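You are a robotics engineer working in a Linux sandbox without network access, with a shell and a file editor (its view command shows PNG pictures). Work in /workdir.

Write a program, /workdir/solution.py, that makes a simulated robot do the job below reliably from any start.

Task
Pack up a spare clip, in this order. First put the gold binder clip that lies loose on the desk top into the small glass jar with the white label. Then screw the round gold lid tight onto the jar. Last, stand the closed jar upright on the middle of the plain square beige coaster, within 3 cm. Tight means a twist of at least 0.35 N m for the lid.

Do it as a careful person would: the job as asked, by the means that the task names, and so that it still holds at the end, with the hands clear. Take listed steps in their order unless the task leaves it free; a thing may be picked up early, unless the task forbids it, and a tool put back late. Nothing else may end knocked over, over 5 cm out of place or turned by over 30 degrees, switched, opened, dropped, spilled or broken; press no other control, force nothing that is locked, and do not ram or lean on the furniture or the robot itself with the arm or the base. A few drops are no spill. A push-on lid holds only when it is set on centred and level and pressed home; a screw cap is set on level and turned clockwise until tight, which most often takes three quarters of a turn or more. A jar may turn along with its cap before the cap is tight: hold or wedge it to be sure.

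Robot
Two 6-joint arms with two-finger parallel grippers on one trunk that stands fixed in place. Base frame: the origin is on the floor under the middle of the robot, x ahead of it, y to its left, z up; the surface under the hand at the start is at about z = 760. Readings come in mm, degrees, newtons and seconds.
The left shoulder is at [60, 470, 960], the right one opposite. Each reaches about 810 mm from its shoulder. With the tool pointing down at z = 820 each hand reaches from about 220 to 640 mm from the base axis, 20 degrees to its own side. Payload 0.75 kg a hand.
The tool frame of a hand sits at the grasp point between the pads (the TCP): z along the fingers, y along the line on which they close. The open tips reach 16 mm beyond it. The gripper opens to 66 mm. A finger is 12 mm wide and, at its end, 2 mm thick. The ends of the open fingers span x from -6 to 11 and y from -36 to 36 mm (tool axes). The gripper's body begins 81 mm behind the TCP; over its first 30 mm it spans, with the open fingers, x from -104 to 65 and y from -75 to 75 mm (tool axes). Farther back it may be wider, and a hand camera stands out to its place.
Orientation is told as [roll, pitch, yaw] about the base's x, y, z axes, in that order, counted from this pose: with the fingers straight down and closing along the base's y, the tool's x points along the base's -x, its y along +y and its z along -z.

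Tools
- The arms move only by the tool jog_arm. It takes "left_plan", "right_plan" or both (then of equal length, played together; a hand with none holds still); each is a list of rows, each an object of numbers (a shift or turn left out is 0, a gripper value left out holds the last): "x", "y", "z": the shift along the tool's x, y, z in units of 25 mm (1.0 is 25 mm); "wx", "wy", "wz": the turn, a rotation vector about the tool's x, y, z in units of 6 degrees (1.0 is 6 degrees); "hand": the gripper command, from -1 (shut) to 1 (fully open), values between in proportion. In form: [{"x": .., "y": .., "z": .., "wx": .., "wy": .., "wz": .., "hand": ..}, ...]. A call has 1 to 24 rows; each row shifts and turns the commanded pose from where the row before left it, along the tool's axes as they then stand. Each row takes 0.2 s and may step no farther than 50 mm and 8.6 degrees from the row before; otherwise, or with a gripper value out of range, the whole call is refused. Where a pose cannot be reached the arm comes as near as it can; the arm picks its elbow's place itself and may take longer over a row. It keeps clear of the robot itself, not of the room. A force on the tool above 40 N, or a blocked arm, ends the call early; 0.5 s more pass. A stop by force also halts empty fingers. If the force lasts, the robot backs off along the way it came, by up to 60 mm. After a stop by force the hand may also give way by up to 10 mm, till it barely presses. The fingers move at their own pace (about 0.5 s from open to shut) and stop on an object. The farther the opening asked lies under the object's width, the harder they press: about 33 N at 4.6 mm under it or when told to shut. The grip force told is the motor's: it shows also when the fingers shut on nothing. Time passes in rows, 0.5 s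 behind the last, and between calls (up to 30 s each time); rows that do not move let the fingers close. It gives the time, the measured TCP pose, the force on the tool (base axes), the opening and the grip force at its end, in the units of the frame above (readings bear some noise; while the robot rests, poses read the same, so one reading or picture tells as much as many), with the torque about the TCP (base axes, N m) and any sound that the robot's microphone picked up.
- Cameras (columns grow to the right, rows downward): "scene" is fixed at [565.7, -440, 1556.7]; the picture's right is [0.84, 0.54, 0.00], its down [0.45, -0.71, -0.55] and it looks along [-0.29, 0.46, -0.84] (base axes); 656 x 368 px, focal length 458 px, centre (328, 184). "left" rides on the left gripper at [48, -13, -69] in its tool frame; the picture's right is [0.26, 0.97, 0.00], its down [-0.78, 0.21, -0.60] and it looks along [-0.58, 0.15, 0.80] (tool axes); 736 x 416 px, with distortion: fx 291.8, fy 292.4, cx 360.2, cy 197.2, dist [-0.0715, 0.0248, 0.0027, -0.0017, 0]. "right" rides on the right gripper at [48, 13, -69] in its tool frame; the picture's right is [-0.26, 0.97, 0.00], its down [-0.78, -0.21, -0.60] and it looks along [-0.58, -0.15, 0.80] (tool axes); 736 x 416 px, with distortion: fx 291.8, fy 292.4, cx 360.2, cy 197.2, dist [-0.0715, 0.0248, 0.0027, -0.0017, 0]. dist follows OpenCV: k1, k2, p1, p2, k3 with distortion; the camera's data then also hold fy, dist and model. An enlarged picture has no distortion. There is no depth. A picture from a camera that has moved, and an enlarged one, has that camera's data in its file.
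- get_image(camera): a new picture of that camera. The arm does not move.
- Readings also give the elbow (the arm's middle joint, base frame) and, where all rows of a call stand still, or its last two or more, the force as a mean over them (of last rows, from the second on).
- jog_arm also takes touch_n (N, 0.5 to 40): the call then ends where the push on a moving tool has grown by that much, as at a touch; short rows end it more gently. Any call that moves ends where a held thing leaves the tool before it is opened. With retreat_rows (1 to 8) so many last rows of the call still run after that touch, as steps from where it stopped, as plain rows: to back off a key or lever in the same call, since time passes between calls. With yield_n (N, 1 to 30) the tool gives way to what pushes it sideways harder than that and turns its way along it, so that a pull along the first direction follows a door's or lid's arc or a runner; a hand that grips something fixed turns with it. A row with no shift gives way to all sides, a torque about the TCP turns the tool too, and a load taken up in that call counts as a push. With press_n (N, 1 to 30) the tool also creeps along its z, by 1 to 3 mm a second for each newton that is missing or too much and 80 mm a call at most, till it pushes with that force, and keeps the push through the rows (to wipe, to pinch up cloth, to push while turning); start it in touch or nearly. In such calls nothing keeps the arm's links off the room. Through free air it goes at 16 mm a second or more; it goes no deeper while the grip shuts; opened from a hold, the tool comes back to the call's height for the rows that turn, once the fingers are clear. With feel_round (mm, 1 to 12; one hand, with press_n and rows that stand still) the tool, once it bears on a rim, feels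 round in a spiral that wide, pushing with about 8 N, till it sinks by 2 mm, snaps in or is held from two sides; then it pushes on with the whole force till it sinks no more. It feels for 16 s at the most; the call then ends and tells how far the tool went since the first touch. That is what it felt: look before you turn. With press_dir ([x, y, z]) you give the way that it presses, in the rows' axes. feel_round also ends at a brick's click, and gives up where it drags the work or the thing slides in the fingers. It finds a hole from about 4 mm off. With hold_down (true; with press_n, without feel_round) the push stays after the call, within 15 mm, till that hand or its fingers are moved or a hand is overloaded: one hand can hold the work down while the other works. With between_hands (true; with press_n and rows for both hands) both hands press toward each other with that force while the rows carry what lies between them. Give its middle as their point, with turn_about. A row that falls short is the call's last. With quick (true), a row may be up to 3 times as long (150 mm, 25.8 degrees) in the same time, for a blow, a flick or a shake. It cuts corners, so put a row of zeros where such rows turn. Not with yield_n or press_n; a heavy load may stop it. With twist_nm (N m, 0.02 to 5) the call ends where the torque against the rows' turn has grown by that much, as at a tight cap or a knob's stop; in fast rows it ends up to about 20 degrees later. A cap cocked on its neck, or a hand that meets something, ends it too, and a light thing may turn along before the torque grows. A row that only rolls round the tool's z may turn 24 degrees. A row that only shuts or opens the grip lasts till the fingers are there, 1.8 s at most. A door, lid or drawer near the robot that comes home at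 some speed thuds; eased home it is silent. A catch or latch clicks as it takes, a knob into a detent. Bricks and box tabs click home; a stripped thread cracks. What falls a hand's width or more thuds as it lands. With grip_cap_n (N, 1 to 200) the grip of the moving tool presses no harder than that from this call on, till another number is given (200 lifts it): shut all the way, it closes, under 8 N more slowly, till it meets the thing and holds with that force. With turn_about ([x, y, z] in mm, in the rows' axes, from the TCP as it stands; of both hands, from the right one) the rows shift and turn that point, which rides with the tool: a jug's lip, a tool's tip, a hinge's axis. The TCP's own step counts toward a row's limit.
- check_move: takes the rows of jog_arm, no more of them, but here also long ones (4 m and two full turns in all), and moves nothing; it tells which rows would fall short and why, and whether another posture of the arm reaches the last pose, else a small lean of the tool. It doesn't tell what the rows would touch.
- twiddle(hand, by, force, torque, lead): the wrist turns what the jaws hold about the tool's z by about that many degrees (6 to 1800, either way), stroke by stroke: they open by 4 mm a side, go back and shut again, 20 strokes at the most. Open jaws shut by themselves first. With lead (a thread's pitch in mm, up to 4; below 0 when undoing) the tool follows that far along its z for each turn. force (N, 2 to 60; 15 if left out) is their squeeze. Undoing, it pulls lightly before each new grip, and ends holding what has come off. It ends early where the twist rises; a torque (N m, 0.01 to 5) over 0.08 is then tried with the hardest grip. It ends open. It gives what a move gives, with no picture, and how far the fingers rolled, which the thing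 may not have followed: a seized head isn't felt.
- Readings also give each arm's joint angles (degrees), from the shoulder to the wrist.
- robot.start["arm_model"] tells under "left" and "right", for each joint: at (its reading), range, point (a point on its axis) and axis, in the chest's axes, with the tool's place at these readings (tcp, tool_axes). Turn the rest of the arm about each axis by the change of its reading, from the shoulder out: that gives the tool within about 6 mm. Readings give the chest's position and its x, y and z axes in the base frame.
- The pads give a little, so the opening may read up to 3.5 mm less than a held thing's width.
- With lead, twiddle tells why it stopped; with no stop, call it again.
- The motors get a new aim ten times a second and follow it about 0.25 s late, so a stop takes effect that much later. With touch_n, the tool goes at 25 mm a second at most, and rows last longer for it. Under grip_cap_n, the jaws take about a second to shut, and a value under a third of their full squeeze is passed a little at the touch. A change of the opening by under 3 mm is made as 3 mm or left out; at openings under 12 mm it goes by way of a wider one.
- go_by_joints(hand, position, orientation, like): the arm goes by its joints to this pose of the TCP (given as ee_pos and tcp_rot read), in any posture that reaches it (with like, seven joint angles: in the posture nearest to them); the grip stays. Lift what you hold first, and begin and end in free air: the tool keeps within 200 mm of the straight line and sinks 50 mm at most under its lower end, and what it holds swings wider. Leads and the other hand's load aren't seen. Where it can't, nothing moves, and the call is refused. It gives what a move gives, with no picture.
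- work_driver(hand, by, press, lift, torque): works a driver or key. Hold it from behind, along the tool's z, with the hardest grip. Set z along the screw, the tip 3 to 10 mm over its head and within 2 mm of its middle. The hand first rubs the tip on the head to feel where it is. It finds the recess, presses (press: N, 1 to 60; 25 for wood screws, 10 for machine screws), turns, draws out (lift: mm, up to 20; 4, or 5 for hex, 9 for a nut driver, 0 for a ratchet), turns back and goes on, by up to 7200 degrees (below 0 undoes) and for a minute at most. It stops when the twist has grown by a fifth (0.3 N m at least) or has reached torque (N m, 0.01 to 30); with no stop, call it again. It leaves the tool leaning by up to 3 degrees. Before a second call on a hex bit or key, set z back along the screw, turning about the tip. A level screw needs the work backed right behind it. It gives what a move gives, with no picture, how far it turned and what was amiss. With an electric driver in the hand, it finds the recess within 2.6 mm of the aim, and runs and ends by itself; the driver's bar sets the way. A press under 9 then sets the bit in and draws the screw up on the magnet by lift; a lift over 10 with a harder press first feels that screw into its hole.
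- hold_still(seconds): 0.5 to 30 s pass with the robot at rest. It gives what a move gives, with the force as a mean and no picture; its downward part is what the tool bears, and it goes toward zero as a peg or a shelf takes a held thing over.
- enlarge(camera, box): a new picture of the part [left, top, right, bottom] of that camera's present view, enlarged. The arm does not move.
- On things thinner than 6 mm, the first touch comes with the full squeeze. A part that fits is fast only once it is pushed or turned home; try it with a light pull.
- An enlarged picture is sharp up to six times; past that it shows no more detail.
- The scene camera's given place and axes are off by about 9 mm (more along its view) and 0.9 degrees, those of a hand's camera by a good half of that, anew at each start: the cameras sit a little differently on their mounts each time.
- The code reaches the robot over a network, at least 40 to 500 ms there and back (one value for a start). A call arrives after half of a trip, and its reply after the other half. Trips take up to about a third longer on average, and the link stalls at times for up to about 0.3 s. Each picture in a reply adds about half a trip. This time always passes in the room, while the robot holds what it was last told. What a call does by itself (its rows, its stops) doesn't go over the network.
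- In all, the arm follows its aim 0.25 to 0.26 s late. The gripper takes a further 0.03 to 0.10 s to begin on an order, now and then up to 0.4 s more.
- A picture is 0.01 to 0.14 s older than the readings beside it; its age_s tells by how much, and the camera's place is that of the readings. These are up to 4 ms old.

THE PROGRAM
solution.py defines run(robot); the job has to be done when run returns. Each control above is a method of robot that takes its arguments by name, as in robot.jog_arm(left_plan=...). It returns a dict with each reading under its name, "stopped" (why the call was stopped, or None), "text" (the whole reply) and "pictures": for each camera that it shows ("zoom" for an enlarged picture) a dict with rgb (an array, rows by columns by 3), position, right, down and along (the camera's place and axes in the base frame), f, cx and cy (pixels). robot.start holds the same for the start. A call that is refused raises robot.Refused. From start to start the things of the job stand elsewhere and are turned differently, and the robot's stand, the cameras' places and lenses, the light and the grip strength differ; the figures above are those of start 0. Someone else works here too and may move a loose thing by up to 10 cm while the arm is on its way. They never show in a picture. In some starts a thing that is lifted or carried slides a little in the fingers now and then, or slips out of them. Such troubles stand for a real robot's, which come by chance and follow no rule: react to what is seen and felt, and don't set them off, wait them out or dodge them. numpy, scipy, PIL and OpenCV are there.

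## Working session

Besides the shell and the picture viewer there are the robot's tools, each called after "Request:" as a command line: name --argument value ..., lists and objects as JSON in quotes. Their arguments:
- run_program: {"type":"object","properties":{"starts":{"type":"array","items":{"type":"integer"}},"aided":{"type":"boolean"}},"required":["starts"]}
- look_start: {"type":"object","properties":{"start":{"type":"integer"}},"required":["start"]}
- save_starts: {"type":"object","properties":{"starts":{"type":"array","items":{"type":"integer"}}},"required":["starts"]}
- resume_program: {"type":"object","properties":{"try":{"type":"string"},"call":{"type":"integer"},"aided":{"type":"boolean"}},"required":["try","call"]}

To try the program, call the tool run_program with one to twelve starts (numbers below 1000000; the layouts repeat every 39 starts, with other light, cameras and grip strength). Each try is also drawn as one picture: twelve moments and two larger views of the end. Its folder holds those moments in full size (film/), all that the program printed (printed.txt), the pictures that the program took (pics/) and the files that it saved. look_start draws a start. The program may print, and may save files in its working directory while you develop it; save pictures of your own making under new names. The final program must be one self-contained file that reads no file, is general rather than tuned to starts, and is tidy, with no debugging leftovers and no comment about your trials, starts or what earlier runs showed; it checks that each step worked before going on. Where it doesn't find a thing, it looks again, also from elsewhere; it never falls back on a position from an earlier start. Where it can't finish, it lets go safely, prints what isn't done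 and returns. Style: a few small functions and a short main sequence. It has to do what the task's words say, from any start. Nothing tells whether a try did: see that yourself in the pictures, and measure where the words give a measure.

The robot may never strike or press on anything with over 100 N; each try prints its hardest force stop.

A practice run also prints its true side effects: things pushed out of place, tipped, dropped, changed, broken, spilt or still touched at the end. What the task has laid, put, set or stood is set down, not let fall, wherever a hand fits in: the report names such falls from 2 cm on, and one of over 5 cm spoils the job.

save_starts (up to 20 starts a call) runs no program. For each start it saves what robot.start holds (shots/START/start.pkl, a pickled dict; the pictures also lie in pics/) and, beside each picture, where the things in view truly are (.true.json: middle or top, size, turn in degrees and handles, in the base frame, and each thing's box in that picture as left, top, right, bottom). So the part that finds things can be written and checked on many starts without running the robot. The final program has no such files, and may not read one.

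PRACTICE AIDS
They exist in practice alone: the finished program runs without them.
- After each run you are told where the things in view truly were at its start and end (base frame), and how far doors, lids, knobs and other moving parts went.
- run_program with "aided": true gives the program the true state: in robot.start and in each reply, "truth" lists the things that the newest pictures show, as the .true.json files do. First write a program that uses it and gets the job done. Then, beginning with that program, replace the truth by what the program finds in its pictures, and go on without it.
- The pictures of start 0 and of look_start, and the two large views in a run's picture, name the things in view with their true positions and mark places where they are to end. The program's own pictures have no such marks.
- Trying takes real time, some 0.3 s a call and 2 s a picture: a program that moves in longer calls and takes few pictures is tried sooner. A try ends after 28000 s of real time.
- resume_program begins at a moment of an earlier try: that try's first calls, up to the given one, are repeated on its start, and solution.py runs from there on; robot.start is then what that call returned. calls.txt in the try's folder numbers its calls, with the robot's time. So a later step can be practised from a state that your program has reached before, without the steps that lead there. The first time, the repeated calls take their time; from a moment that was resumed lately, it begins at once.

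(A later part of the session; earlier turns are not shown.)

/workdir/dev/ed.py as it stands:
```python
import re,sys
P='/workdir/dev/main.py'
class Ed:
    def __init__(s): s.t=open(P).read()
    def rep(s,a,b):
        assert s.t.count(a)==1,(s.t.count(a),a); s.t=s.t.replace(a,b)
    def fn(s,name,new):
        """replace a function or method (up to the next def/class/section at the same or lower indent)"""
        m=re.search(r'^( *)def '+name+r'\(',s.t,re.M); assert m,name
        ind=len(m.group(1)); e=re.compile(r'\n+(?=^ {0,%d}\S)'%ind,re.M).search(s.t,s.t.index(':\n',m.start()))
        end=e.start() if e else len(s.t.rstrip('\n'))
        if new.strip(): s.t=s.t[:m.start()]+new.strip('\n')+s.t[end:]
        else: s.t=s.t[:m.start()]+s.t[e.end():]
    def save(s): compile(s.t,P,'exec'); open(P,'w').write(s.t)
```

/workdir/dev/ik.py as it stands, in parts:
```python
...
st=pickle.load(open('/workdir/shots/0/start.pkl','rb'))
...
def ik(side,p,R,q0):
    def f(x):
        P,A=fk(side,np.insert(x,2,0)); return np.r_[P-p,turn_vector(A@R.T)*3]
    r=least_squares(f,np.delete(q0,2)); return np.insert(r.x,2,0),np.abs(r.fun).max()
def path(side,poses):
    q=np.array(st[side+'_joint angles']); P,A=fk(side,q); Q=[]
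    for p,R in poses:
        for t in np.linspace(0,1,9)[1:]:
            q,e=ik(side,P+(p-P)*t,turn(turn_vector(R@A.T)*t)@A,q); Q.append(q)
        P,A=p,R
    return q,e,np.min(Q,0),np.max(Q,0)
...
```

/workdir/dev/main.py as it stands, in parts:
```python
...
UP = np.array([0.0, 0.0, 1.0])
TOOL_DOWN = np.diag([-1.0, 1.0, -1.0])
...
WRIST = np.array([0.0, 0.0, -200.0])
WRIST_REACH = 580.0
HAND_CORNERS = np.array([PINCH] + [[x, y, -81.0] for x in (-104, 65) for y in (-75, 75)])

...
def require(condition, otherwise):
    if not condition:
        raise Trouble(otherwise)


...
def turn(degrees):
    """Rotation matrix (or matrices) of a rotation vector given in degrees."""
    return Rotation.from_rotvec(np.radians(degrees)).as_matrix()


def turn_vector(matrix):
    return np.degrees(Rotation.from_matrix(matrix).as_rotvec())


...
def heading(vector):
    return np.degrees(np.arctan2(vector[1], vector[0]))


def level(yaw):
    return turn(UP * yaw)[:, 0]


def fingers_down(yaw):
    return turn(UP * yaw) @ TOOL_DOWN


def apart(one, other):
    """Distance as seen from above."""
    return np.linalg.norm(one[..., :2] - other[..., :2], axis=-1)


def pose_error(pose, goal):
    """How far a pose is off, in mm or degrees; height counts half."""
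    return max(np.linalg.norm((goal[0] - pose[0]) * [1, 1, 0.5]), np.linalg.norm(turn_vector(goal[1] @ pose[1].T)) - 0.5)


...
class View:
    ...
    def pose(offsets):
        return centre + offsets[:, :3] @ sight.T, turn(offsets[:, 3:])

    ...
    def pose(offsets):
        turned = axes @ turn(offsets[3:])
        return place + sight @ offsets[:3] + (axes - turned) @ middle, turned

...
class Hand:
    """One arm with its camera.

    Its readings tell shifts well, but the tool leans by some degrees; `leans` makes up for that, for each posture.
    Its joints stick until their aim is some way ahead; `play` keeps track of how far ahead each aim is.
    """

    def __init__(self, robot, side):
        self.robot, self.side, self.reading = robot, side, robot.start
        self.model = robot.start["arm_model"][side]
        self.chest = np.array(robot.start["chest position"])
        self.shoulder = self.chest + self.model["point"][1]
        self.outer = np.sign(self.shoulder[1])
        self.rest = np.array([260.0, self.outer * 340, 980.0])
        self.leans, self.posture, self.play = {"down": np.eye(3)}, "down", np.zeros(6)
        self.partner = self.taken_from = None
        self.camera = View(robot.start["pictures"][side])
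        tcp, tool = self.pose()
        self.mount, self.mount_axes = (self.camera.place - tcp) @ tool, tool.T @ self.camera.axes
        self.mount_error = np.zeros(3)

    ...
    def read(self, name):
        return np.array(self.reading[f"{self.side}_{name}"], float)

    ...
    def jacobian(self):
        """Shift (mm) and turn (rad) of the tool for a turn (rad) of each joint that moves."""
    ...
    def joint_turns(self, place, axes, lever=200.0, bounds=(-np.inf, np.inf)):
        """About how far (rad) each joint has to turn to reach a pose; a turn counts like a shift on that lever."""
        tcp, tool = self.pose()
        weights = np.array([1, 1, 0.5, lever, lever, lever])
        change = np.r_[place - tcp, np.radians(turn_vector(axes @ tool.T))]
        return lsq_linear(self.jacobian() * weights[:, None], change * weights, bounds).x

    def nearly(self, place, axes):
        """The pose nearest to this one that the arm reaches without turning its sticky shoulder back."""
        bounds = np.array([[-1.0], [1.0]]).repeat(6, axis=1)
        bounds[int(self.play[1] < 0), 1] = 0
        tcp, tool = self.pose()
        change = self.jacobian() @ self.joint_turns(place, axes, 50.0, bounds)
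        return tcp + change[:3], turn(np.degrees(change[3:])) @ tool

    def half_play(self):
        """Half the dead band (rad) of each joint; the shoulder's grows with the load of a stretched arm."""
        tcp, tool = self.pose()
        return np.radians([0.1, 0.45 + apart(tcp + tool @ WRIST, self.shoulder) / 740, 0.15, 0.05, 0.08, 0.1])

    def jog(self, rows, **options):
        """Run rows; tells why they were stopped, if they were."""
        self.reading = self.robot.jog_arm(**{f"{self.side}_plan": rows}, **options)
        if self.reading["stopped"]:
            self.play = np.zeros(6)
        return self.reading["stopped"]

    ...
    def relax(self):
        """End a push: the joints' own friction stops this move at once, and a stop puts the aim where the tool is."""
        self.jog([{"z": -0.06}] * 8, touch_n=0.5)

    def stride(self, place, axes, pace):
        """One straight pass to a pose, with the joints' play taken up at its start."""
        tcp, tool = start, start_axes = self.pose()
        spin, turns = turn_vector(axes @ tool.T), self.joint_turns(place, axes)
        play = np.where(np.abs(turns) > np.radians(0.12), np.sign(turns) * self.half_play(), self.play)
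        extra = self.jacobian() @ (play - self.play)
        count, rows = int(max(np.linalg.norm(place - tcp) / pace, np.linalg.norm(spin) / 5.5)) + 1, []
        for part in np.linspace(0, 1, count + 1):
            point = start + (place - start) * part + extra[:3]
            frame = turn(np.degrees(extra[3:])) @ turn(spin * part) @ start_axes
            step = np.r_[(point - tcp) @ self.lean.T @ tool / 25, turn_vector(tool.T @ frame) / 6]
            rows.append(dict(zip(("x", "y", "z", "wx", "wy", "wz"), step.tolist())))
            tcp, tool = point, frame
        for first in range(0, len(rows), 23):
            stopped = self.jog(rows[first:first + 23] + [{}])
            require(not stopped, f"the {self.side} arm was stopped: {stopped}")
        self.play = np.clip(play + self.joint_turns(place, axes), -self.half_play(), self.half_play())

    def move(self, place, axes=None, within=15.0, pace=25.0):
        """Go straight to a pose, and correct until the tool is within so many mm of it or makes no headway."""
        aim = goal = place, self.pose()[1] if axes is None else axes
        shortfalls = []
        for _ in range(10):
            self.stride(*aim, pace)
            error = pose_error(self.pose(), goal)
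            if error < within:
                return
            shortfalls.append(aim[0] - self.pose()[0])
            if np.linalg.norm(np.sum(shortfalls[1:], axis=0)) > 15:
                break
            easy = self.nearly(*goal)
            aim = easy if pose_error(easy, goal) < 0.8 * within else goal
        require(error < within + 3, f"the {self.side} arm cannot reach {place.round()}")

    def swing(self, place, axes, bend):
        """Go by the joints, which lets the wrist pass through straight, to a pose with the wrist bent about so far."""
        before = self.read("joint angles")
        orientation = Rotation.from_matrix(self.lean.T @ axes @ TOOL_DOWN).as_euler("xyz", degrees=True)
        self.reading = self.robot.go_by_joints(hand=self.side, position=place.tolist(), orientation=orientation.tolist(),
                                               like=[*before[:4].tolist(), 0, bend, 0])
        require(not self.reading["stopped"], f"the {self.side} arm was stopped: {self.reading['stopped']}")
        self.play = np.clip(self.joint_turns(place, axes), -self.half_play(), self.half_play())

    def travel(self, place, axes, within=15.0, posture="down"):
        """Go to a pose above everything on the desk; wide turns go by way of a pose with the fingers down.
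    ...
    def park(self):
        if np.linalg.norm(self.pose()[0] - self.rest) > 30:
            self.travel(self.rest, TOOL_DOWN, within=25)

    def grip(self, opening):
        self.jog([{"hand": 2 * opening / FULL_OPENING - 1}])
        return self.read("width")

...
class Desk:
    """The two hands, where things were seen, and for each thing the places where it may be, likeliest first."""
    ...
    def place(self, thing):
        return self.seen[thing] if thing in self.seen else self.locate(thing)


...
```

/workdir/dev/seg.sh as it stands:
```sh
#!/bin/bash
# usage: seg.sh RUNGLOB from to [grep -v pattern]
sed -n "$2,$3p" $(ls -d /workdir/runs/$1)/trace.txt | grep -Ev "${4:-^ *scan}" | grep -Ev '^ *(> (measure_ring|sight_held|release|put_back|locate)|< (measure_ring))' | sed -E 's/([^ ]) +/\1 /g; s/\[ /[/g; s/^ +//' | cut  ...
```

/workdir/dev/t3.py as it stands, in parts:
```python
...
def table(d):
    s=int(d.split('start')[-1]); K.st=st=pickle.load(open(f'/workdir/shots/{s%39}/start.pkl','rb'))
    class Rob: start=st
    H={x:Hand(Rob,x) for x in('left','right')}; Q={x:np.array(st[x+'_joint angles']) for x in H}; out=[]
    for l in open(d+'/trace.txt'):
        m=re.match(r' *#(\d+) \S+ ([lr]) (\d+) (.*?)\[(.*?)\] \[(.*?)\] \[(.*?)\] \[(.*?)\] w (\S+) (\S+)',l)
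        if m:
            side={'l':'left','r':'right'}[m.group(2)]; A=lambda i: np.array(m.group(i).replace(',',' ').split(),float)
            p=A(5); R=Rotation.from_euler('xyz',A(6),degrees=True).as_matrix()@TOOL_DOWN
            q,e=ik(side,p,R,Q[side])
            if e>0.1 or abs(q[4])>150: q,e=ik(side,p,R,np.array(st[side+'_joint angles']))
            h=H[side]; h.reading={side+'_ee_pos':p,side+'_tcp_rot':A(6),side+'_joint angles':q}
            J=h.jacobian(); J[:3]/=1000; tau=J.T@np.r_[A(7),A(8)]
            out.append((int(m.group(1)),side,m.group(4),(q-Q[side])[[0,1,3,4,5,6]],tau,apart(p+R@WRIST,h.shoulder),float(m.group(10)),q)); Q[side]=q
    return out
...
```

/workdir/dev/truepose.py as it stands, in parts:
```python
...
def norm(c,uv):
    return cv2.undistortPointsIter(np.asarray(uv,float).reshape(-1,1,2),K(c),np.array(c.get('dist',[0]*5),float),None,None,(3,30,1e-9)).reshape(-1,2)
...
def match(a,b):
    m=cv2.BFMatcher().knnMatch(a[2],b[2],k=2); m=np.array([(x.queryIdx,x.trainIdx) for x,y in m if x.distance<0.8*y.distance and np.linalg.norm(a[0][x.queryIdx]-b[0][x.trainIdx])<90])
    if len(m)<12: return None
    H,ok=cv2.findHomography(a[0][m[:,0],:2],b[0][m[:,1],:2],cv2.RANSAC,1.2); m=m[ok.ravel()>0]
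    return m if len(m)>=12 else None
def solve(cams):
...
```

```bash
cd /workdir
cat > solution.py <<'EOF'
import sys,re,pickle; sys.path.insert(0,'/workdir/dev')
from main import *
def run(robot):
    d=Desk(robot); log=[]; rng=np.random.default_rng(1)
    for h,p,R,post in ((d.right,[345,40,900.],turn([4,-8.4,51.4])@TOOL_DOWN,'down'),(d.left,[350,40,900.],fingers_down(-75),'down'),(d.left,[350,40,900.],fingers_down(80)@turn([0,70,0]),'tipped'),(d.right,[340,-60,900.],turn(np.cross(level(60),UP)*77)@fingers_down(60),'side')):
        p=np.array(p)+40*UP; h.travel(p,R,5,post); h.relax(); cp,cR=h.pose(); L=[]
        for i in range(45):
            goal=p+rng.normal(size=3)*[3,3,14] if i%3==0 else cp+rng.normal(size=3)*[1.5,1.5,5]
            w=turn(rng.normal(size=3)*0.7)@R
            step=np.r_[(goal-cp)@cR/25,turn_vector(cR.T@w)/6]
            if np.linalg.norm(step[:3])>1.9: continue
            h.jog([dict(zip(("x","y","z","wx","wy","wz"),step.tolist())),{},{}]); cp,cR=goal,w
            L.append(dict(cmd=h.joint_turns(cp,cR),J=h.jacobian(),F=h.read('contact_force'),T=h.read('torque'),q=h.read('joint angles'),pose=h.pose(),sh=h.shoulder))
        log.append(L); h.relax(); h.park()
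    pickle.dump(log,open('log.pkl','wb'))
EOF
```

```text
(no output)
```

Request:
run_program --starts '[9,12]' --aided true

```text
start 9: the program ran to its end; ended at 270 s after 205 calls; force stops 0; side effects: none; picture: runs/026_start9/film.png
truly, at the start (base frame, mm): binder clip middle [257.0, -8.0, 768.0], turned 137.0 degrees; bead jar top [429.0, -25.0, 764.0], turned 86.0 degrees; clip jar middle [429.0, -25.0, 804.0], turned 86.0 degrees; chipboard blank middle [406.0, -178.0, 762.0], turned -127.0 degrees; lid middle [470.0, 90.0, 767.0], turned -90.0 degrees; rubber stamp middle [540.0, 210.0, 792.0], turned -90.0 degrees; ink pad lid middle [540.0, 310.0, 776.0], turned -90.0 degrees; ink pad middle [540.0, 310.0, 768.0], turned -90.0 degrees; chipboard divider middle [615.0, 66.0, 761.0], turned -88.0 degrees; washi tape roll middle [550.0, -270.0, 767.0], turned -90.0 degrees; chipboard divider middle [615.0, -44.0, 761.0], turned -90.0 degrees; chipboard divider middle [615.0, -154.0, 761.0], turned -92.0 degrees; day planner pad middle [665.0, 250.0, 764.0], turned -90.0 degrees; ink pad lid middle [540.0, 420.0, 776.0], turned -90.0 degrees
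truly, at the end (base frame, mm): binder clip middle [257.0, -8.0, 768.0], turned 137.0 degrees; bead jar top [429.0, -25.0, 764.0], turned 86.0 degrees; clip jar middle [429.0, -25.0, 804.0], turned 86.0 degrees; chipboard blank middle [406.0, -178.0, 762.0], turned -127.0 degrees; ink pad lid middle [540.0, 310.0, 776.0], turned -90.0 degrees; ink pad middle [540.0, 310.0, 768.0], turned -90.0 degrees; ink pad lid middle [540.0, 420.0, 776.0], turned -90.0 degrees; ink pad middle [540.0, 420.0, 768.0], turned -90.0 degrees; rubber stamp middle [540.0, 210.0, 792.0], turned -90.0 degrees; washi tape roll middle [550.0, -270.0, 767.0], turned -90.0 degrees; ink blending tool middle [540.0, 510.0, 795.0], turned -90.0 degrees; lid middle [470.0, 90.0, 767.0], turned -90.0 degrees; paint brush middle [280.0, 650.0, 764.0], turned -90.0 degrees; sponge middle [495.0, 595.0, 776.0]

start 12: the program ran to its end; ended at 297 s after 205 calls; force stops 0; side effects: none; picture: runs/026_start12/film.png
truly, at the start (base frame, mm): binder clip middle [372.0, 58.0, 768.0], turned -105.0 degrees; bead jar top [416.0, -108.0, 764.0], turned -20.0 degrees; clip jar middle [416.0, -108.0, 804.0], turned -20.0 degrees; chipboard blank middle [424.0, -212.0, 762.0], turned -9.0 degrees; washi tape roll middle [550.0, -270.0, 767.0], turned -90.0 degrees; chipboard divider middle [615.0, -154.0, 761.0], turned -92.0 degrees; lid middle [470.0, 90.0, 767.0], turned -90.0 degrees; chipboard divider middle [615.0, -44.0, 761.0], turned -90.0 degrees; rubber stamp middle [540.0, 210.0, 792.0], turned -90.0 degrees; chipboard divider middle [615.0, 66.0, 761.0], turned -88.0 degrees
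truly, at the end (base frame, mm): binder clip middle [372.0, 58.0, 768.0], turned -105.0 degrees; bead jar top [416.0, -108.0, 764.0], turned -20.0 degrees; clip jar middle [416.0, -108.0, 804.0], turned -20.0 degrees; chipboard blank middle [424.0, -212.0, 762.0], turned -9.0 degrees; ink pad lid middle [540.0, 310.0, 776.0], turned -90.0 degrees; ink pad middle [540.0, 310.0, 768.0], turned -90.0 degrees; ink pad lid middle [540.0, 420.0, 776.0], turned -90.0 degrees; washi tape roll middle [550.0, -270.0, 767.0], turned -90.0 degrees; ink pad middle [540.0, 420.0, 768.0], turned -90.0 degrees; rubber stamp middle [540.0, 210.0, 792.0], turned -90.0 degrees; ink blending tool middle [540.0, 510.0, 795.0], turned -90.0 degrees; lid middle [470.0, 90.0, 767.0], turned -90.0 degrees; paint brush middle [280.0, 650.0, 764.0], turned -90.0 degrees; sponge middle [495.0, 595.0, 776.0]
```

```bash
cd /workdir && cat > dev/t4.py <<'EOF'
import pickle,glob
from main import *
np.set_printoptions(suppress=True,precision=2,linewidth=200)
for d in sorted(glob.glob('/workdir/runs/026*')):
  for L in pickle.load(open(d+'/log.pkl','rb')):
    X=[];Y=[];Q=[]
    for r in L:
        J=r['J']; tcp,tool=r['pose']; Jw=J[:3]+np.cross(J[3:].T,tool@WRIST).T
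        Y.append(np.r_[(Jw.T@r['F']/1000)[:3],(J[3:].T@r['T'])[3:]]); X.append(np.degrees(r['cmd'])); Q.append(r['q'][[0,1,3,4,5,6]])
    X,Y,Q=map(np.array,(X,Y,Q)); dQ=np.diff(Q,axis=0)
    print(d[-7:],int(apart(tcp+tool@WRIST,r['sh'])))
    for j in (0,1,2,4):
        k,b=np.polyfit(Y[:,j],X[:,j],1); res=X[:,j]-k*Y[:,j]-b
        e=[(np.median(X[1:,j][m]),np.std(X[1:,j][m]),np.median(Y[1:,j][m]),np.std(Y[1:,j][m])) if m.any() else 0 for m in (dQ[:,j]>0.25,dQ[:,j]<-0.25)]
        print('  j',j,'deg/Nm %.2f off %.2f res %.2f'%(k,b,res.std()),' + ',np.array(e[0]),' - ',np.array(e[1]))
EOF
cd dev && python t4.py
```

```text
start12 554
  j 0 deg/Nm -0.25 off -0.27 res 0.13  +  [-0.19  0.11 -0.35  0.16]  -  [-0.39  0.09  0.35  0.32]
  j 1 deg/Nm -0.39 off -0.29 res 0.34  +  [ 0.47  1.09 -1.99  1.48]  -  [-1.95  0.24  4.04  0.45]
  j 2 deg/Nm -0.27 off 0.23 res 0.54  +  [ 0.63  0.57 -1.26  0.35]  -  [-0.21  0.51  1.67  0.65]
  j 4 deg/Nm -0.67 off -0.24 res 0.38  +  [-0.03  0.38 -0.34  0.11]  -  [-0.46  0.4   0.36  0.11]
start12 520
  j 0 deg/Nm -0.19 off -0.18 res 0.13  +  [-0.1   0.11 -0.58  0.13]  -  [-0.3   0.07  0.47  0.29]
  j 1 deg/Nm -0.37 off -0.99 res 0.35  +  [-0.06  0.25 -2.18  0.22]  -  [-2.49  0.22  4.1   0.09]
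  j 2 deg/Nm -0.13 off 1.38 res 0.59  +  [ 1.4   0.6  -1.53  0.44]  -  [1.1  0.67 2.13 0.76]
  j 4 deg/Nm -0.26 off -0.96 res 0.37  +  [-0.8   0.4  -0.34  0.2 ]  -  [-1.01  0.35  0.34  0.12]
start12 405
  j 0 deg/Nm -0.25 off 0.00 res 0.12  +  [ 0.27  0.13 -0.48  0.21]  -  [-0.24  0.14  0.64  0.24]
  j 1 deg/Nm -0.41 off -0.05 res 0.22  +  [ 0.79  0.35 -2.09  0.18]  -  [-1.53  0.28  3.57  0.3 ]
  j 2 deg/Nm -0.20 off 0.08 res 0.25  +  [ 0.47  0.3  -1.66  0.17]  -  [-0.32  0.21  1.96  0.29]
  j 4 deg/Nm -0.66 off -0.01 res 0.14  +  [ 0.23  0.15 -0.34  0.05]  -  [-0.22  0.14  0.32  0.09]
start12 300
  j 0 deg/Nm -0.34 off -0.16 res 0.15  +  [-0.06  0.19 -0.36  0.24]  -  [-0.3   0.12  0.4   0.28]
  j 1 deg/Nm -0.36 off -0.25 res 0.17  +  [ 0.47  0.16 -1.93  0.39]  -  [-1.46  0.11  3.42  0.23]
  j 2 deg/Nm -0.18 off -0.01 res 0.17  +  [ 0.44  0.12 -2.19  0.37]  -  [-0.52  0.09  2.4   0.4 ]
  j 4 deg/Nm -0.73 off 0.28 res 0.26  +  [ 0.55  0.24 -0.34  0.14]  -  [0.08 0.29 0.41 0.02]
_start9 555
  j 0 deg/Nm -0.29 off -0.15 res 0.13  +  [ 0.03  0.06 -0.3   0.25]  -  [-0.31  0.05  0.28  0.25]
  j 1 deg/Nm -0.37 off -0.83 res 0.32  +  [-0.25  0.3  -1.89  0.28]  -  [-2.44  0.33  4.28  0.4 ]
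  j 2 deg/Nm -0.28 off 1.59 res 0.55  +  [ 1.76  0.6  -1.06  0.59]  -  [1.04 0.53 1.64 0.46]
  j 4 deg/Nm -0.59 off -1.09 res 0.37  +  [-0.87  0.33 -0.32  0.06]  -  [-1.25  0.43  0.34  0.05]
_start9 519
  j 0 deg/Nm -0.25 off -0.03 res 0.12  +  [ 0.1  0.1 -0.6  0.4]  -  [-0.17  0.08  0.26  0.2 ]
  j 1 deg/Nm -0.40 off -0.83 res 0.24  +  0  -  [-2.33  0.22  4.25  0.3 ]
  j 2 deg/Nm -0.19 off 1.14 res 0.33  +  [ 1.53  0.28 -2.    0.27]  -  [0.6  0.36 2.64 0.31]
  j 4 deg/Nm -0.52 off -0.78 res 0.24  +  [-0.47  0.26 -0.44  0.03]  -  [-0.97  0.23  0.44  0.15]
_start9 405
  j 0 deg/Nm -0.21 off 0.05 res 0.12  +  [ 0.24  0.09 -0.72  0.19]  -  [-0.04  0.11  0.62  0.32]
  j 1 deg/Nm -0.39 off -0.08 res 0.14  +  [ 0.75  0.13 -2.01  0.21]  -  [-1.54  0.13  3.78  0.11]
  j 2 deg/Nm -0.21 off 0.29 res 0.16  +  [ 0.71  0.11 -1.87  0.26]  -  [-0.25  0.15  2.41  0.26]
  j 4 deg/Nm -0.60 off -0.04 res 0.15  +  [ 0.21  0.17 -0.46  0.09]  -  [-0.32  0.15  0.43  0.02]
_start9 300
  j 0 deg/Nm -0.37 off -0.01 res 0.17  +  [ 0.21  0.15 -0.49  0.27]  -  [-0.24  0.1   0.25  0.27]
  j 1 deg/Nm -0.37 off -0.02 res 0.15  +  [ 0.71  0.07 -1.96  0.44]  -  [-1.29  0.13  3.45  0.17]
  j 2 deg/Nm -0.19 off 0.03 res 0.16  +  [ 0.44  0.12 -2.09  0.42]  -  [-0.42  0.12  2.62  0.34]
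  j 4 deg/Nm -0.59 off 0.13 res 0.22  +  [ 0.4   0.23 -0.34  0.09]  -  [-0.04  0.23  0.38  0.14]
```

```bash
cd /workdir && cat > dev/t4.py <<'EOF'
import pickle,glob
from main import *
np.set_printoptions(suppress=True,precision=2,linewidth=200)
K=np.array([.25,.385,.2,.6,.6,.6])
for d in sorted(glob.glob('/workdir/runs/026*')):
  for L in pickle.load(open(d+'/log.pkl','rb')):
    N=[];NQ=[]
    for r in L:
        J=r['J']; tcp,tool=r['pose']; Jw=J[:3]+np.cross(J[3:].T,tool@WRIST).T
        tau=np.r_[(Jw.T@r['F']/1000)[:3],(J[3:].T@r['T'])[3:]]; nq=np.radians(-K*tau)-r['cmd']; c=J@nq; o=heading(tcp-r['sh'])
        w=Jw@nq; N.append(np.r_[c[:3]@turn(UP*o),np.degrees(c[3:])@turn(UP*o),w@turn(UP*o)]); NQ.append(np.degrees(nq))
    N=np.array(N); M=N-N.mean(0)
    print(d[-7:],int(apart(tcp+tool@WRIST,r['sh'])),'mean',N.mean(0)[[0,1,2,6,8]],'std',N.std(0),'ac',((M[1:]*M[:-1]).mean(0)/M.var(0))[[0,1,2,6]])
print(np.array(NQ)[:,1].round(1)); print(N[:,6].round(1))
EOF
cd dev && python t4.py
```

```text
start12 554 mean [-0.19  1.98 -1.75  0.83 -1.62] std [0.66 1.1  1.99 0.12 0.22 0.23 1.02 1.29 1.91] ac [0.33 0.28 0.17 0.11]
start12 520 mean [ 1.92 -1.02 -1.64  3.73 -1.67] std [1.15 1.13 1.82 0.12 0.22 0.16 1.39 1.21 1.82] ac [0.64 0.16 0.16 0.47]
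start12 405 mean [ 0.36  0.14 -0.17  0.33 -0.24] std [0.83 1.04 1.2  0.16 0.24 0.12 0.89 0.98 1.12] ac [0.66 0.38 0.33 0.54]
start12 300 mean [ 0.23  0.12 -0.99  0.11 -1.25] std [0.79 0.71 1.66 0.17 0.24 0.16 0.75 0.81 1.14] ac [ 0.35  0.18 -0.16  0.47]
_start9 555 mean [1.14 1.78 0.11 2.29 0.28] std [0.76 1.03 1.66 0.13 0.21 0.2  0.91 1.27 1.58] ac [ 0.32 -0.12  0.05  0.38]
_start9 519 mean [ 1.58 -0.35 -1.78  3.26 -1.81] std [0.68 0.95 1.76 0.15 0.23 0.21 0.88 1.05 1.76] ac [0.56 0.23 0.02 0.28]
_start9 405 mean [0.75 0.54 0.34 0.91 0.46] std [0.58 0.95 0.96 0.16 0.19 0.13 0.69 0.85 0.84] ac [0.44 0.19 0.18 0.35]
_start9 300 mean [ 0.35 -0.83  0.65  0.15  0.04] std [0.72 1.07 1.4  0.17 0.19 0.16 0.66 0.93 0.99] ac [ 0.37  0.38 -0.1   0.47]
[ 0.2  0.1 -0.  -0.1  0.   0.1  0.   0.3 -0.   0.  -0.3 -0.  -0.   0.3  0.1  0.2 -0.1  0.  -0.   0.2 -0.2 -0.3  0.1  0.2  0.1 -0.1  0.   0.  -0.1 -0.  -0.1  0.1 -0.4  0.1 -0.2  0.  -0.1 -0.1 -0.2
  0.1  0.1  0.2  0.1  0.1 -0.1]
[ 0.6  0.3  1.8  0.5  0.4 -0.6 -0.3 -1.2  0.2  0.8  0.9  0.1  1.4  1.   1.1  1.2 -0.  -0.2 -0.1  0.  -0.2 -0.1 -0.9  0.1 -0.2  0.1 -0.1  0.9  0.7 -0.2  0.8  0.5  0.2  0.6  0.9 -0.3 -0.3 -0.2 -0.8
 -0.5 -1.  -0.9  0.   0.1 -0.3]
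```

```bash
cd /workdir && cp dev/main.py dev/main_old.py && cat > dev/e.py <<'EOF'
from ed import Ed
e=Ed()
e.rep('''HAND_CORNERS = np.array''','''JOINT_GIVE = np.radians([0.25, 0.385, 0.2, 0.6, 0.6, 0.6])  # for each N m
HAND_CORNERS = np.array''')
e.rep('''    Its joints stick until their aim is some way ahead; `play` keeps track of how far ahead each aim is.
''','''    Its joints stick until their aim is some way ahead of them; `stride` makes up for that.
''')
e.rep('''        self.leans, self.posture, self.play = {"down": np.eye(3)}, "down", np.zeros(6)
''','''        self.leans, self.posture = {"down": np.eye(3)}, "down"
''')
e.rep("bounds[int(self.play[1] < 0), 1] = 0","bounds[int(self.play()[1] < np.mean(self.dead_band(), axis=0)[1]), 1] = 0")
e.fn('half_play','''
    def dead_band(self):
        """How far (rad) each joint's aim can be behind and ahead of it before it slides; stretching widens that."""
        tcp, tool = self.pose()
        lifting = 0.95 + apart(tcp + tool @ WRIST, self.shoulder) / 830
        return -np.radians([0.12, lifting, 0.45, 0.2, 0.2, 0.03]), np.radians([0.12, 0.77, 0.36, 0.2, 0.2, 0.03])

    def play(self):
        """How far (rad) each joint's aim is ahead of it now, by the friction that shows in the force and torque."""
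        jacobian = self.jacobian()
        at_wrist = jacobian[:3] + np.cross(jacobian[3:].T, self.pose()[1] @ WRIST).T
        torques = np.r_[self.read("contact_force") @ at_wrist[:, :3] / 1000, self.read("torque") @ jacobian[3:, 3:]]
        return np.clip(-JOINT_GIVE * torques, *np.radians([-2.5, 2.0]))
''')
e.rep('''        if self.reading["stopped"]:
            self.play = np.zeros(6)
''','')
e.rep('''        play = np.where(np.abs(turns) > np.radians(0.12), np.sign(turns) * self.half_play(), self.play)
        extra = self.jacobian() @ (play - self.play)
''','''        play, (behind, ahead) = self.play(), self.dead_band()
        wanted = np.where(np.abs(turns) > np.radians(0.12), np.where(turns > 0, ahead, behind), play.clip(behind, ahead))
        extra = self.jacobian() @ (wanted - play)
''')
e.rep('''        self.play = np.clip(play + self.joint_turns(place, axes), -self.half_play(), self.half_play())
''','')
e.rep('''        self.play = np.clip(self.joint_turns(place, axes), -self.half_play(), self.half_play())
''','')
e.fn('move','''
    def move(self, place, axes=None, within=15.0, pace=25.0):
        """Go straight to a pose, and correct until the tool is within so many mm of it or makes no headway."""
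        aim = goal = place, self.pose()[1] if axes is None else axes
        error = np.inf
        for _ in range(10):
            self.stride(*aim, pace)
            before, error = error, pose_error(self.pose(), goal)
            if error < within or error > max(0.8 * before, within + 4):
                break
            easy = self.nearly(*goal)
            aim = easy if pose_error(easy, goal) < 0.8 * within else goal
        require(error < within + 3, f"the {self.side} arm cannot reach {place.round()}")
''')
e.save()
EOF
cd dev && python e.py && cd .. && cat > solution.py <<'EOF'
import sys,re,pickle; sys.path.insert(0,'/workdir/dev')
import main as A, main_old as B
from main import *
np.set_printoptions(suppress=True,precision=1,linewidth=200)
def run(robot):
  last=robot.start
  for M in (A,B):
    d=M.Desk(robot); rng=np.random.default_rng(1)
    for h in d.hands: h.grip(66); h.relax()
    for h,p,R,post in ((d.right,[345,40,900.],turn([4,-8.4,51.4])@TOOL_DOWN,'down'),(d.left,[350,40,900.],fingers_down(-75),'down'),(d.left,[350,40,900.],fingers_down(80)@turn([0,70,0]),'tipped')):
        p=np.array(p)+40*UP; h.travel(p,R,5,post); E=[]; N=[]; st=h.stride; cur=[]
        def s2(*a,st=st,h=h): st(*a); cur.append(h.pose()[0]-goal)
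        h.stride=s2
        for i in range(14):
            goal=p+rng.normal(size=3)*[2.5,2.5,1]+UP*[20,0,-14,-10][i%4]; cur.clear()
            try: h.move(goal,R,1.5,8)
            except M.Trouble: print('trouble')
            N.append(len(cur)); E.append([np.linalg.norm(cur[0][:2]),abs(cur[0][2]),max(abs(c[2]) for c in cur),np.linalg.norm(cur[-1][:2])])
        h.stride=st; h.park(); E=np.array(E)
        print(M.__name__,post,h.side,N,'first xy, z, worst z, last xy: mean',E.mean(0),'max',E.max(0))
EOF
```

```text
(no output)
```

Request:
run_program --starts '[9,12]' --aided true

```text
start 9: the program ran to its end; ended at 311 s after 206 calls; force stops 0; side effects: none; picture: runs/027_start9/film.png
truly, at the start (base frame, mm): binder clip middle [257.0, -8.0, 768.0], turned 137.0 degrees; bead jar top [429.0, -25.0, 764.0], turned 86.0 degrees; clip jar middle [429.0, -25.0, 804.0], turned 86.0 degrees; chipboard blank middle [406.0, -178.0, 762.0], turned -127.0 degrees; lid middle [470.0, 90.0, 767.0], turned -90.0 degrees; rubber stamp middle [540.0, 210.0, 792.0], turned -90.0 degrees; ink pad lid middle [540.0, 310.0, 776.0], turned -90.0 degrees; ink pad middle [540.0, 310.0, 768.0], turned -90.0 degrees; chipboard divider middle [615.0, 66.0, 761.0], turned -88.0 degrees; washi tape roll middle [550.0, -270.0, 767.0], turned -90.0 degrees; chipboard divider middle [615.0, -44.0, 761.0], turned -90.0 degrees; chipboard divider middle [615.0, -154.0, 761.0], turned -92.0 degrees; day planner pad middle [665.0, 250.0, 764.0], turned -90.0 degrees; ink pad lid middle [540.0, 420.0, 776.0], turned -90.0 degrees
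truly, at the end (base frame, mm): binder clip middle [257.0, -8.0, 768.0], turned 137.0 degrees; bead jar top [429.0, -25.0, 764.0], turned 86.0 degrees; clip jar middle [429.0, -25.0, 804.0], turned 86.0 degrees; chipboard blank middle [406.0, -178.0, 762.0], turned -127.0 degrees; ink pad lid middle [540.0, 310.0, 776.0], turned -90.0 degrees; ink pad middle [540.0, 310.0, 768.0], turned -90.0 degrees; ink pad lid middle [540.0, 420.0, 776.0], turned -90.0 degrees; ink pad middle [540.0, 420.0, 768.0], turned -90.0 degrees; rubber stamp middle [540.0, 210.0, 792.0], turned -90.0 degrees; washi tape roll middle [550.0, -270.0, 767.0], turned -90.0 degrees; ink blending tool middle [540.0, 510.0, 795.0], turned -90.0 degrees; lid middle [470.0, 90.0, 767.0], turned -90.0 degrees; paint brush middle [280.0, 650.0, 764.0], turned -90.0 degrees; sponge middle [495.0, 595.0, 776.0]
main down right [4, 1, 1, 4, 3, 1, 4, 2, 3, 2, 2, 3, 6, 2] first xy, z, worst z, last xy: mean [2.  2.7 3.2 1. ] max [ 4.  10.4 10.4  1.4]
main down left [1, 3, 4, 2, 2, 2, 1, 1, 1, 1, 2, 2, 2, 2] first xy, z, worst z, last xy: mean [1.6 1.6 1.6 0.8] max [2.9 3.7 3.7 1.5]
main tipped left [2, 2, 1, 1, 1, 2, 1, 2, 1, 2, 1, 1, 2, 2] first xy, z, worst z, last xy: mean [1.6 1.2 1.4 0.8] max [2.8 3.  3.  1.4]
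main_old down right [4, 1, 1, 1, 2, 4, 1, 1, 3, 2, 1, 2, 4, 6] first xy, z, worst z, last xy: mean [1.6 3.1 3.8 0.9] max [ 3.5 16.7 16.7  1.4]
main_old down left [1, 4, 2, 1, 2, 2, 2, 2, 4, 1, 1, 2, 3, 2] first xy, z, worst z, last xy: mean [2.1 2.7 3.1 0.8] max [4.8 4.9 6.3 2. ]
main_old tipped left [2, 2, 1, 2, 2, 3, 2, 3, 3, 2, 1, 2, 1, 2] first xy, z, worst z, last xy: mean [2.2 3.1 3.2 0.8] max [5.2 6.4 6.4 1.2]

start 12: the program ran to its end; ended at 370 s after 228 calls; force stops 0; side effects: none; picture: runs/027_start12/film.png
truly, at the start (base frame, mm): binder clip middle [372.0, 58.0, 768.0], turned -105.0 degrees; bead jar top [416.0, -108.0, 764.0], turned -20.0 degrees; clip jar middle [416.0, -108.0, 804.0], turned -20.0 degrees; chipboard blank middle [424.0, -212.0, 762.0], turned -9.0 degrees; washi tape roll middle [550.0, -270.0, 767.0], turned -90.0 degrees; chipboard divider middle [615.0, -154.0, 761.0], turned -92.0 degrees; lid middle [470.0, 90.0, 767.0], turned -90.0 degrees; chipboard divider middle [615.0, -44.0, 761.0], turned -90.0 degrees; rubber stamp middle [540.0, 210.0, 792.0], turned -90.0 degrees; chipboard divider middle [615.0, 66.0, 761.0], turned -88.0 degrees
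truly, at the end (base frame, mm): binder clip middle [372.0, 58.0, 768.0], turned -105.0 degrees; bead jar top [416.0, -108.0, 764.0], turned -20.0 degrees; clip jar middle [416.0, -108.0, 804.0], turned -20.0 degrees; chipboard blank middle [424.0, -212.0, 762.0], turned -9.0 degrees; ink pad lid middle [540.0, 310.0, 776.0], turned -90.0 degrees; ink pad middle [540.0, 310.0, 768.0], turned -90.0 degrees; ink pad lid middle [540.0, 420.0, 776.0], turned -90.0 degrees; ink pad middle [540.0, 420.0, 768.0], turned -90.0 degrees; rubber stamp middle [540.0, 210.0, 792.0], turned -90.0 degrees; washi tape roll middle [550.0, -270.0, 767.0], turned -90.0 degrees; lid middle [470.0, 90.0, 767.0], turned -90.0 degrees; ink blending tool middle [540.0, 510.0, 795.0], turned -90.0 degrees; paint brush middle [280.0, 650.0, 764.0], turned -90.0 degrees; sponge middle [495.0, 595.0, 776.0]
main down right [3, 1, 3, 7, 2, 3, 7, 1, 5, 1, 6, 1, 2, 3] first xy, z, worst z, last xy: mean [1.5 2.5 4.2 0.8] max [ 3.2 11.3 11.3  1.4]
main down left [2, 1, 2, 3, 3, 1, 2, 1, 1, 1, 2, 2, 2, 1] first xy, z, worst z, last xy: mean [1.3 1.6 1.7 0.8] max [2.5 3.4 3.4 1.3]
main tipped left [1, 2, 2, 1, 2, 2, 3, 1, 2, 2, 4, 2, 3, 2] first xy, z, worst z, last xy: mean [1.8 1.1 1.3 0.7] max [2.9 2.5 2.5 1.4]
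main_old down right [1, 3, 6, 2, 4, 4, 2, 2, 3, 3, 3, 1, 3, 1] first xy, z, worst z, last xy: mean [1.8 3.2 3.9 0.8] max [ 2.8 13.2 13.2  1.5]
main_old down left [3, 2, 1, 2, 2, 4, 1, 3, 1, 3, 2, 2, 3, 2] first xy, z, worst z, last xy: mean [1.3 2.7 2.8 0.8] max [2.7 5.7 5.7 1.4]
main_old tipped left [2, 2, 2, 3, 4, 1, 2, 2, 2, 2, 1, 2, 1, 2] first xy, z, worst z, last xy: mean [2.3 3.2 3.2 0.8] max [3.9 6.1 6.1 1.4]
```

```bash
cd /workdir
cat > dev/t4.py <<'EOF'
import re,glob,sys
import ik as K
from ik import *
np.set_printoptions(precision=1)
A=lambda s: np.array(s.replace(',',' ').split(),float)
for d in sorted(glob.glob('/workdir/runs/02[125]*')):
    s=int(d.split('start')[-1]); K.st=st=pickle.load(open(f'/workdir/shots/{s%39}/start.pkl','rb'))
    class Rob: start=st
    H={x:Hand(Rob,x) for x in('left','right')}; post='down'; M=[]; last=None; jar=None
    for l in open(d+'/trace.txt'):
        m=re.match(r' *#(\d+) \S+ ([lr]) (\d+) (.*?)\[(.*?)\] \[(.*?)\]',l)
        if m: last=m
        if 'TRUE clip jar' in l: jar=A(re.search(r'\[(.*?)\]',l).group(1))+[0,0,29.5]
        if '> sight_ring' in l: post='tipped' if 'tipped' in l else 'down'; n=0
        if '> hold_jar' in l: post='side'; n=0
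        if '< measure_ring' in l: ring=A(re.search(r'\[(.*?)\]',l).group(1)); n+=1
        if re.match(' *lean',l) and n==(3 if post=='side' else 2):
            side={'l':'left','r':'right'}[last.group(2)]; p=A(last.group(5)); R=Rotation.from_euler('xyz',A(last.group(6)),degrees=True).as_matrix()@TOOL_DOWN
            q0=np.array(st[side+'_joint angles'])
            if post=='side': q0=np.array([60,-10,0,120,0,-40,0.])
            q,e=ik(side,p,R,q0); h=H[side]; h.reading={side+'_ee_pos':p,side+'_tcp_rot':A(last.group(6)),side+'_joint angles':q}
            M.append((post,side,ring,A(re.search(r'\[(.*?)\]',l).group(1)),h.jacobian(),jar))
    for a,b in zip(M,M[1:]):
        if b[0]!='down' and a[0]=='down':
            de=np.linalg.solve(a[4][3:5,3:5],np.radians(a[3][:2])); pred=-(b[4][:3,3:5]-a[4][:3,3:5])@de
            print(d[-7:],b[0],b[1][0],'d5,d6',np.degrees(de),'down err',a[2]-a[5],'shift',b[2]-a[2],'pred',pred,'res',b[2]-a[2]-pred,'lean',b[3][:2],np.degrees(b[4][3:5,3:5]@de))
EOF
cd dev && python t4.py | sed -E 's/ +/ /g; s/\[ /[/g' | sort -k2,2 -s | uniq
```

```text
start23 side r d5,d6 [-2.3 1.1] down err [-2.2 -3. -1.2] shift [15.1 -8. -1. ] pred [10.7 -9.9 2.9] res [4.4 1.9 -3.9] lean [-0.4 2.5] [-1.4 -0.2]
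_start0 side r d5,d6 [-1.6 -2.9] down err [5.9 -15.5 -1.2] shift [5.7 11.1 -15.9] pred [12.5 0.8 -10. ] res [-6.8 10.3 -5.9] lean [2.4 -1.7] [2.2 -2. ]
_start0 side r d5,d6 [4.5 2.8] down err [1.9 2.1 -3.3] shift [6.5 -16.8 -5.6] pred [-27. 11.2 6.4] res [33.5 -28. -12. ] lean [-1.6 -3. ] [-1.7 2.6]
_start1 side r d5,d6 [4.5 -0.4] down err [1.7 -3.2 -5.1] shift [-20.3 17.4 -5.3] pred [-24.1 14.7 -1.8] res [3.8 2.7 -3.5] lean [1.3 2.1] [1.1 1.3]
_start4 side r d5,d6 [-2.9 1. ] down err [0.8 -5.7 1.4] shift [13.5 -4. -4.9] pred [13.9 -11.5 2.5] res [-0.4 7.5 -7.4] lean [-1.6 0.6] [-1.4 -0.4]
_start6 side r d5,d6 [0.4 1. ] down err [-4.5 3.1 1. ] shift [-0.3 -0.9 0.2] pred [-3.3 -1.3 2.8] res [3. 0.4 -2.6] lean [0.9 3.4] [-0.8 0.6]
start11 side r d5,d6 [2.5 1.7] down err [-1.2 -0.1 -3. ] shift [-14. 8.4 0.4] pred [-15.3 3.3 4.7] res [1.3 5.1 -4.3] lean [-0.3 2.6] [-1.1 1.6]
start13 side r d5,d6 [-0.5 -0.1] down err [0.8 -6.2 -1. ] shift [2. 4.9 -6.5] pred [3. -1.5 -0.3] res [-1. 6.4 -6.2] lean [2. 2.2] [-0. -0.2]
_start2 side r d5,d6 [-1.3 3. ] down err [-3.1 1.1 1.2] shift [2.7 -5.1 3.1] pred [2.8 -11.2 8.3] res [-0.1 6.1 -5.2] lean [-1.6 2.4] [-2.8 1.1]
_start5 side r d5,d6 [-0.6 3.1] down err [-4.2 2.9 -0.1] shift [3.8 -8.1 3.4] pred [-1.4 -9.2 8. ] res [5.2 1.1 -4.6] lean [-1.2 3.4] [-2.8 1.4]
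_start8 side r d5,d6 [3. -1.1] down err [1.8 -1.2 -5. ] shift [-17.3 17.8 -5.1] pred [-13.4 12.1 -3.1] res [-3.9 5.7 -2. ] lean [1.1 0.2] [1.5 0.6]
_start9 side r d5,d6 [-0.4 2.8] down err [-3.6 3.8 1.7] shift [-5.1 -1.9 4.5] pred [-1.6 -8. 7.8] res [-3.5 6.1 -3.3] lean [-3.1 0.1] [-2.5 1.2]
start23 tipped l d5,d6 [1.1 3.1] down err [-3.6 -5.8 -0.5] shift [-8.8 -8.2 -1.2] pred [-5.2 12.1 8.6] res [-3.6 -20.3 -9.8] lean [-0.3 -0.4] [-0.7 2.9]
_start0 tipped l d5,d6 [3.8 -0.1] down err [-0.3 -0.4 -3.4] shift [-8.6 -19.9 13. ] pred [-7.8 -14.5 8.5] res [-0.8 -5.4 4.5] lean [3.6 4. ] [-1. 2.9]
_start1 tipped l d5,d6 [-1.8 4.6] down err [-6. -3.8 9.8] shift [-8.7 0.9 -15.1] pred [-4. 29.3 -4.4] res [-4.7 -28.4 -10.7] lean [3.2 -2.9] [-0.8 1.1]
_start4 tipped l d5,d6 [0.6 1.8] down err [-1.6 1.4 0.3] shift [-1.3 -7.2 2.7] pred [-6.9 -2.9 -2.7] res [5.6 -4.3 5.4] lean [1.9 0.1] [0.3 -0.8]
_start5 tipped l d5,d6 [-3.5 1.7] down err [-2.2 2.7 0.2] shift [5.1 15.3 -7.6] pred [6.7 23.3 -2. ] res [-1.6 -8. -5.6] lean [2.9 -2. ] [0.4 -0.5]
_start5 tipped l d5,d6 [-3.6 1.8] down err [-2.3 2.9 0.6] shift [5.3 14.8 -8.3] pred [6.6 24.1 -2.1] res [-1.3 -9.3 -6.2] lean [3. -2.] [0.4 -0.5]
_start6 tipped r d5,d6 [0. 1.2] down err [-3.3 2.2 0.7] shift [-1.7 2.2 -0.5] pred [-1.7 -6.3 2.2] res [-0. 8.5 -2.7] lean [2. 0.8] [0.3 0.8]
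start10 tipped l d5,d6 [1. -1.9] down err [5.4 9. -0.4] shift [-12.3 -12.4 1.6] pred [-6.1 -6.1 1.8] res [-6.2 -6.3 -0.2] lean [-0.1 -6.6] [0.4 -0.3]
start11 tipped l d5,d6 [-0.1 0.7] down err [-1.7 2.2 0.4] shift [3.5 -1.5 1.7] pred [0.6 2.5 -1.3] res [2.9 -4. 3. ] lean [1.1 -0.2] [-0.4 0.1]
start12 tipped l d5,d6 [1.6 -1.5] down err [-0.9 8.3 -3.1] shift [3.6 -5.9 7.1] pred [-8.8 -5.4 -0.1] res [12.4 -0.5 7.2] lean [3.5 3.2] [-0.1 0.2]
start13 tipped r d5,d6 [-0.6 -0.2] down err [0.6 -6.2 -1.2] shift [-0.4 5.5 5.5] pred [2.3 0.4 1.7] res [-2.7 5.1 3.8] lean [-1.8 1.5] [-0.4 -0.4]
_start2 tipped l d5,d6 [1.1 0.1] down err [-1. 1.3 -1.9] shift [-1. -2.1 -2.2] pred [-4.2 -0.1 -3. ] res [3.2 -2. 0.8] lean [-0.6 -2.5] [-0.7 0.6]
_start5 tipped l d5,d6 [-3.6 2.4] down err [-1.4 3.1 0. ] shift [21.1 2.7 5.3] pred [18.6 10.9 -0.4] res [2.5 -8.2 5.7] lean [1.2 -4.3] [0.1 -0.5]
_start8 tipped l d5,d6 [4. -2.6] down err [4.6 5.8 -0.6] shift [-20.6 -15.1 -2.2] pred [-20.2 -13.5 -3.6] res [-0.4 -1.6 1.4] lean [-0. 1.] [-0.4 0.6]
_start9 tipped l d5,d6 [-3.7 -1.6] down err [3. 13.9 0.5] shift [20.8 17. -1.9] pred [7.7 3.3 -10.1] res [13.1 13.7 8.2] lean [-0.2 -2.2] [1.9 -3.5]
```

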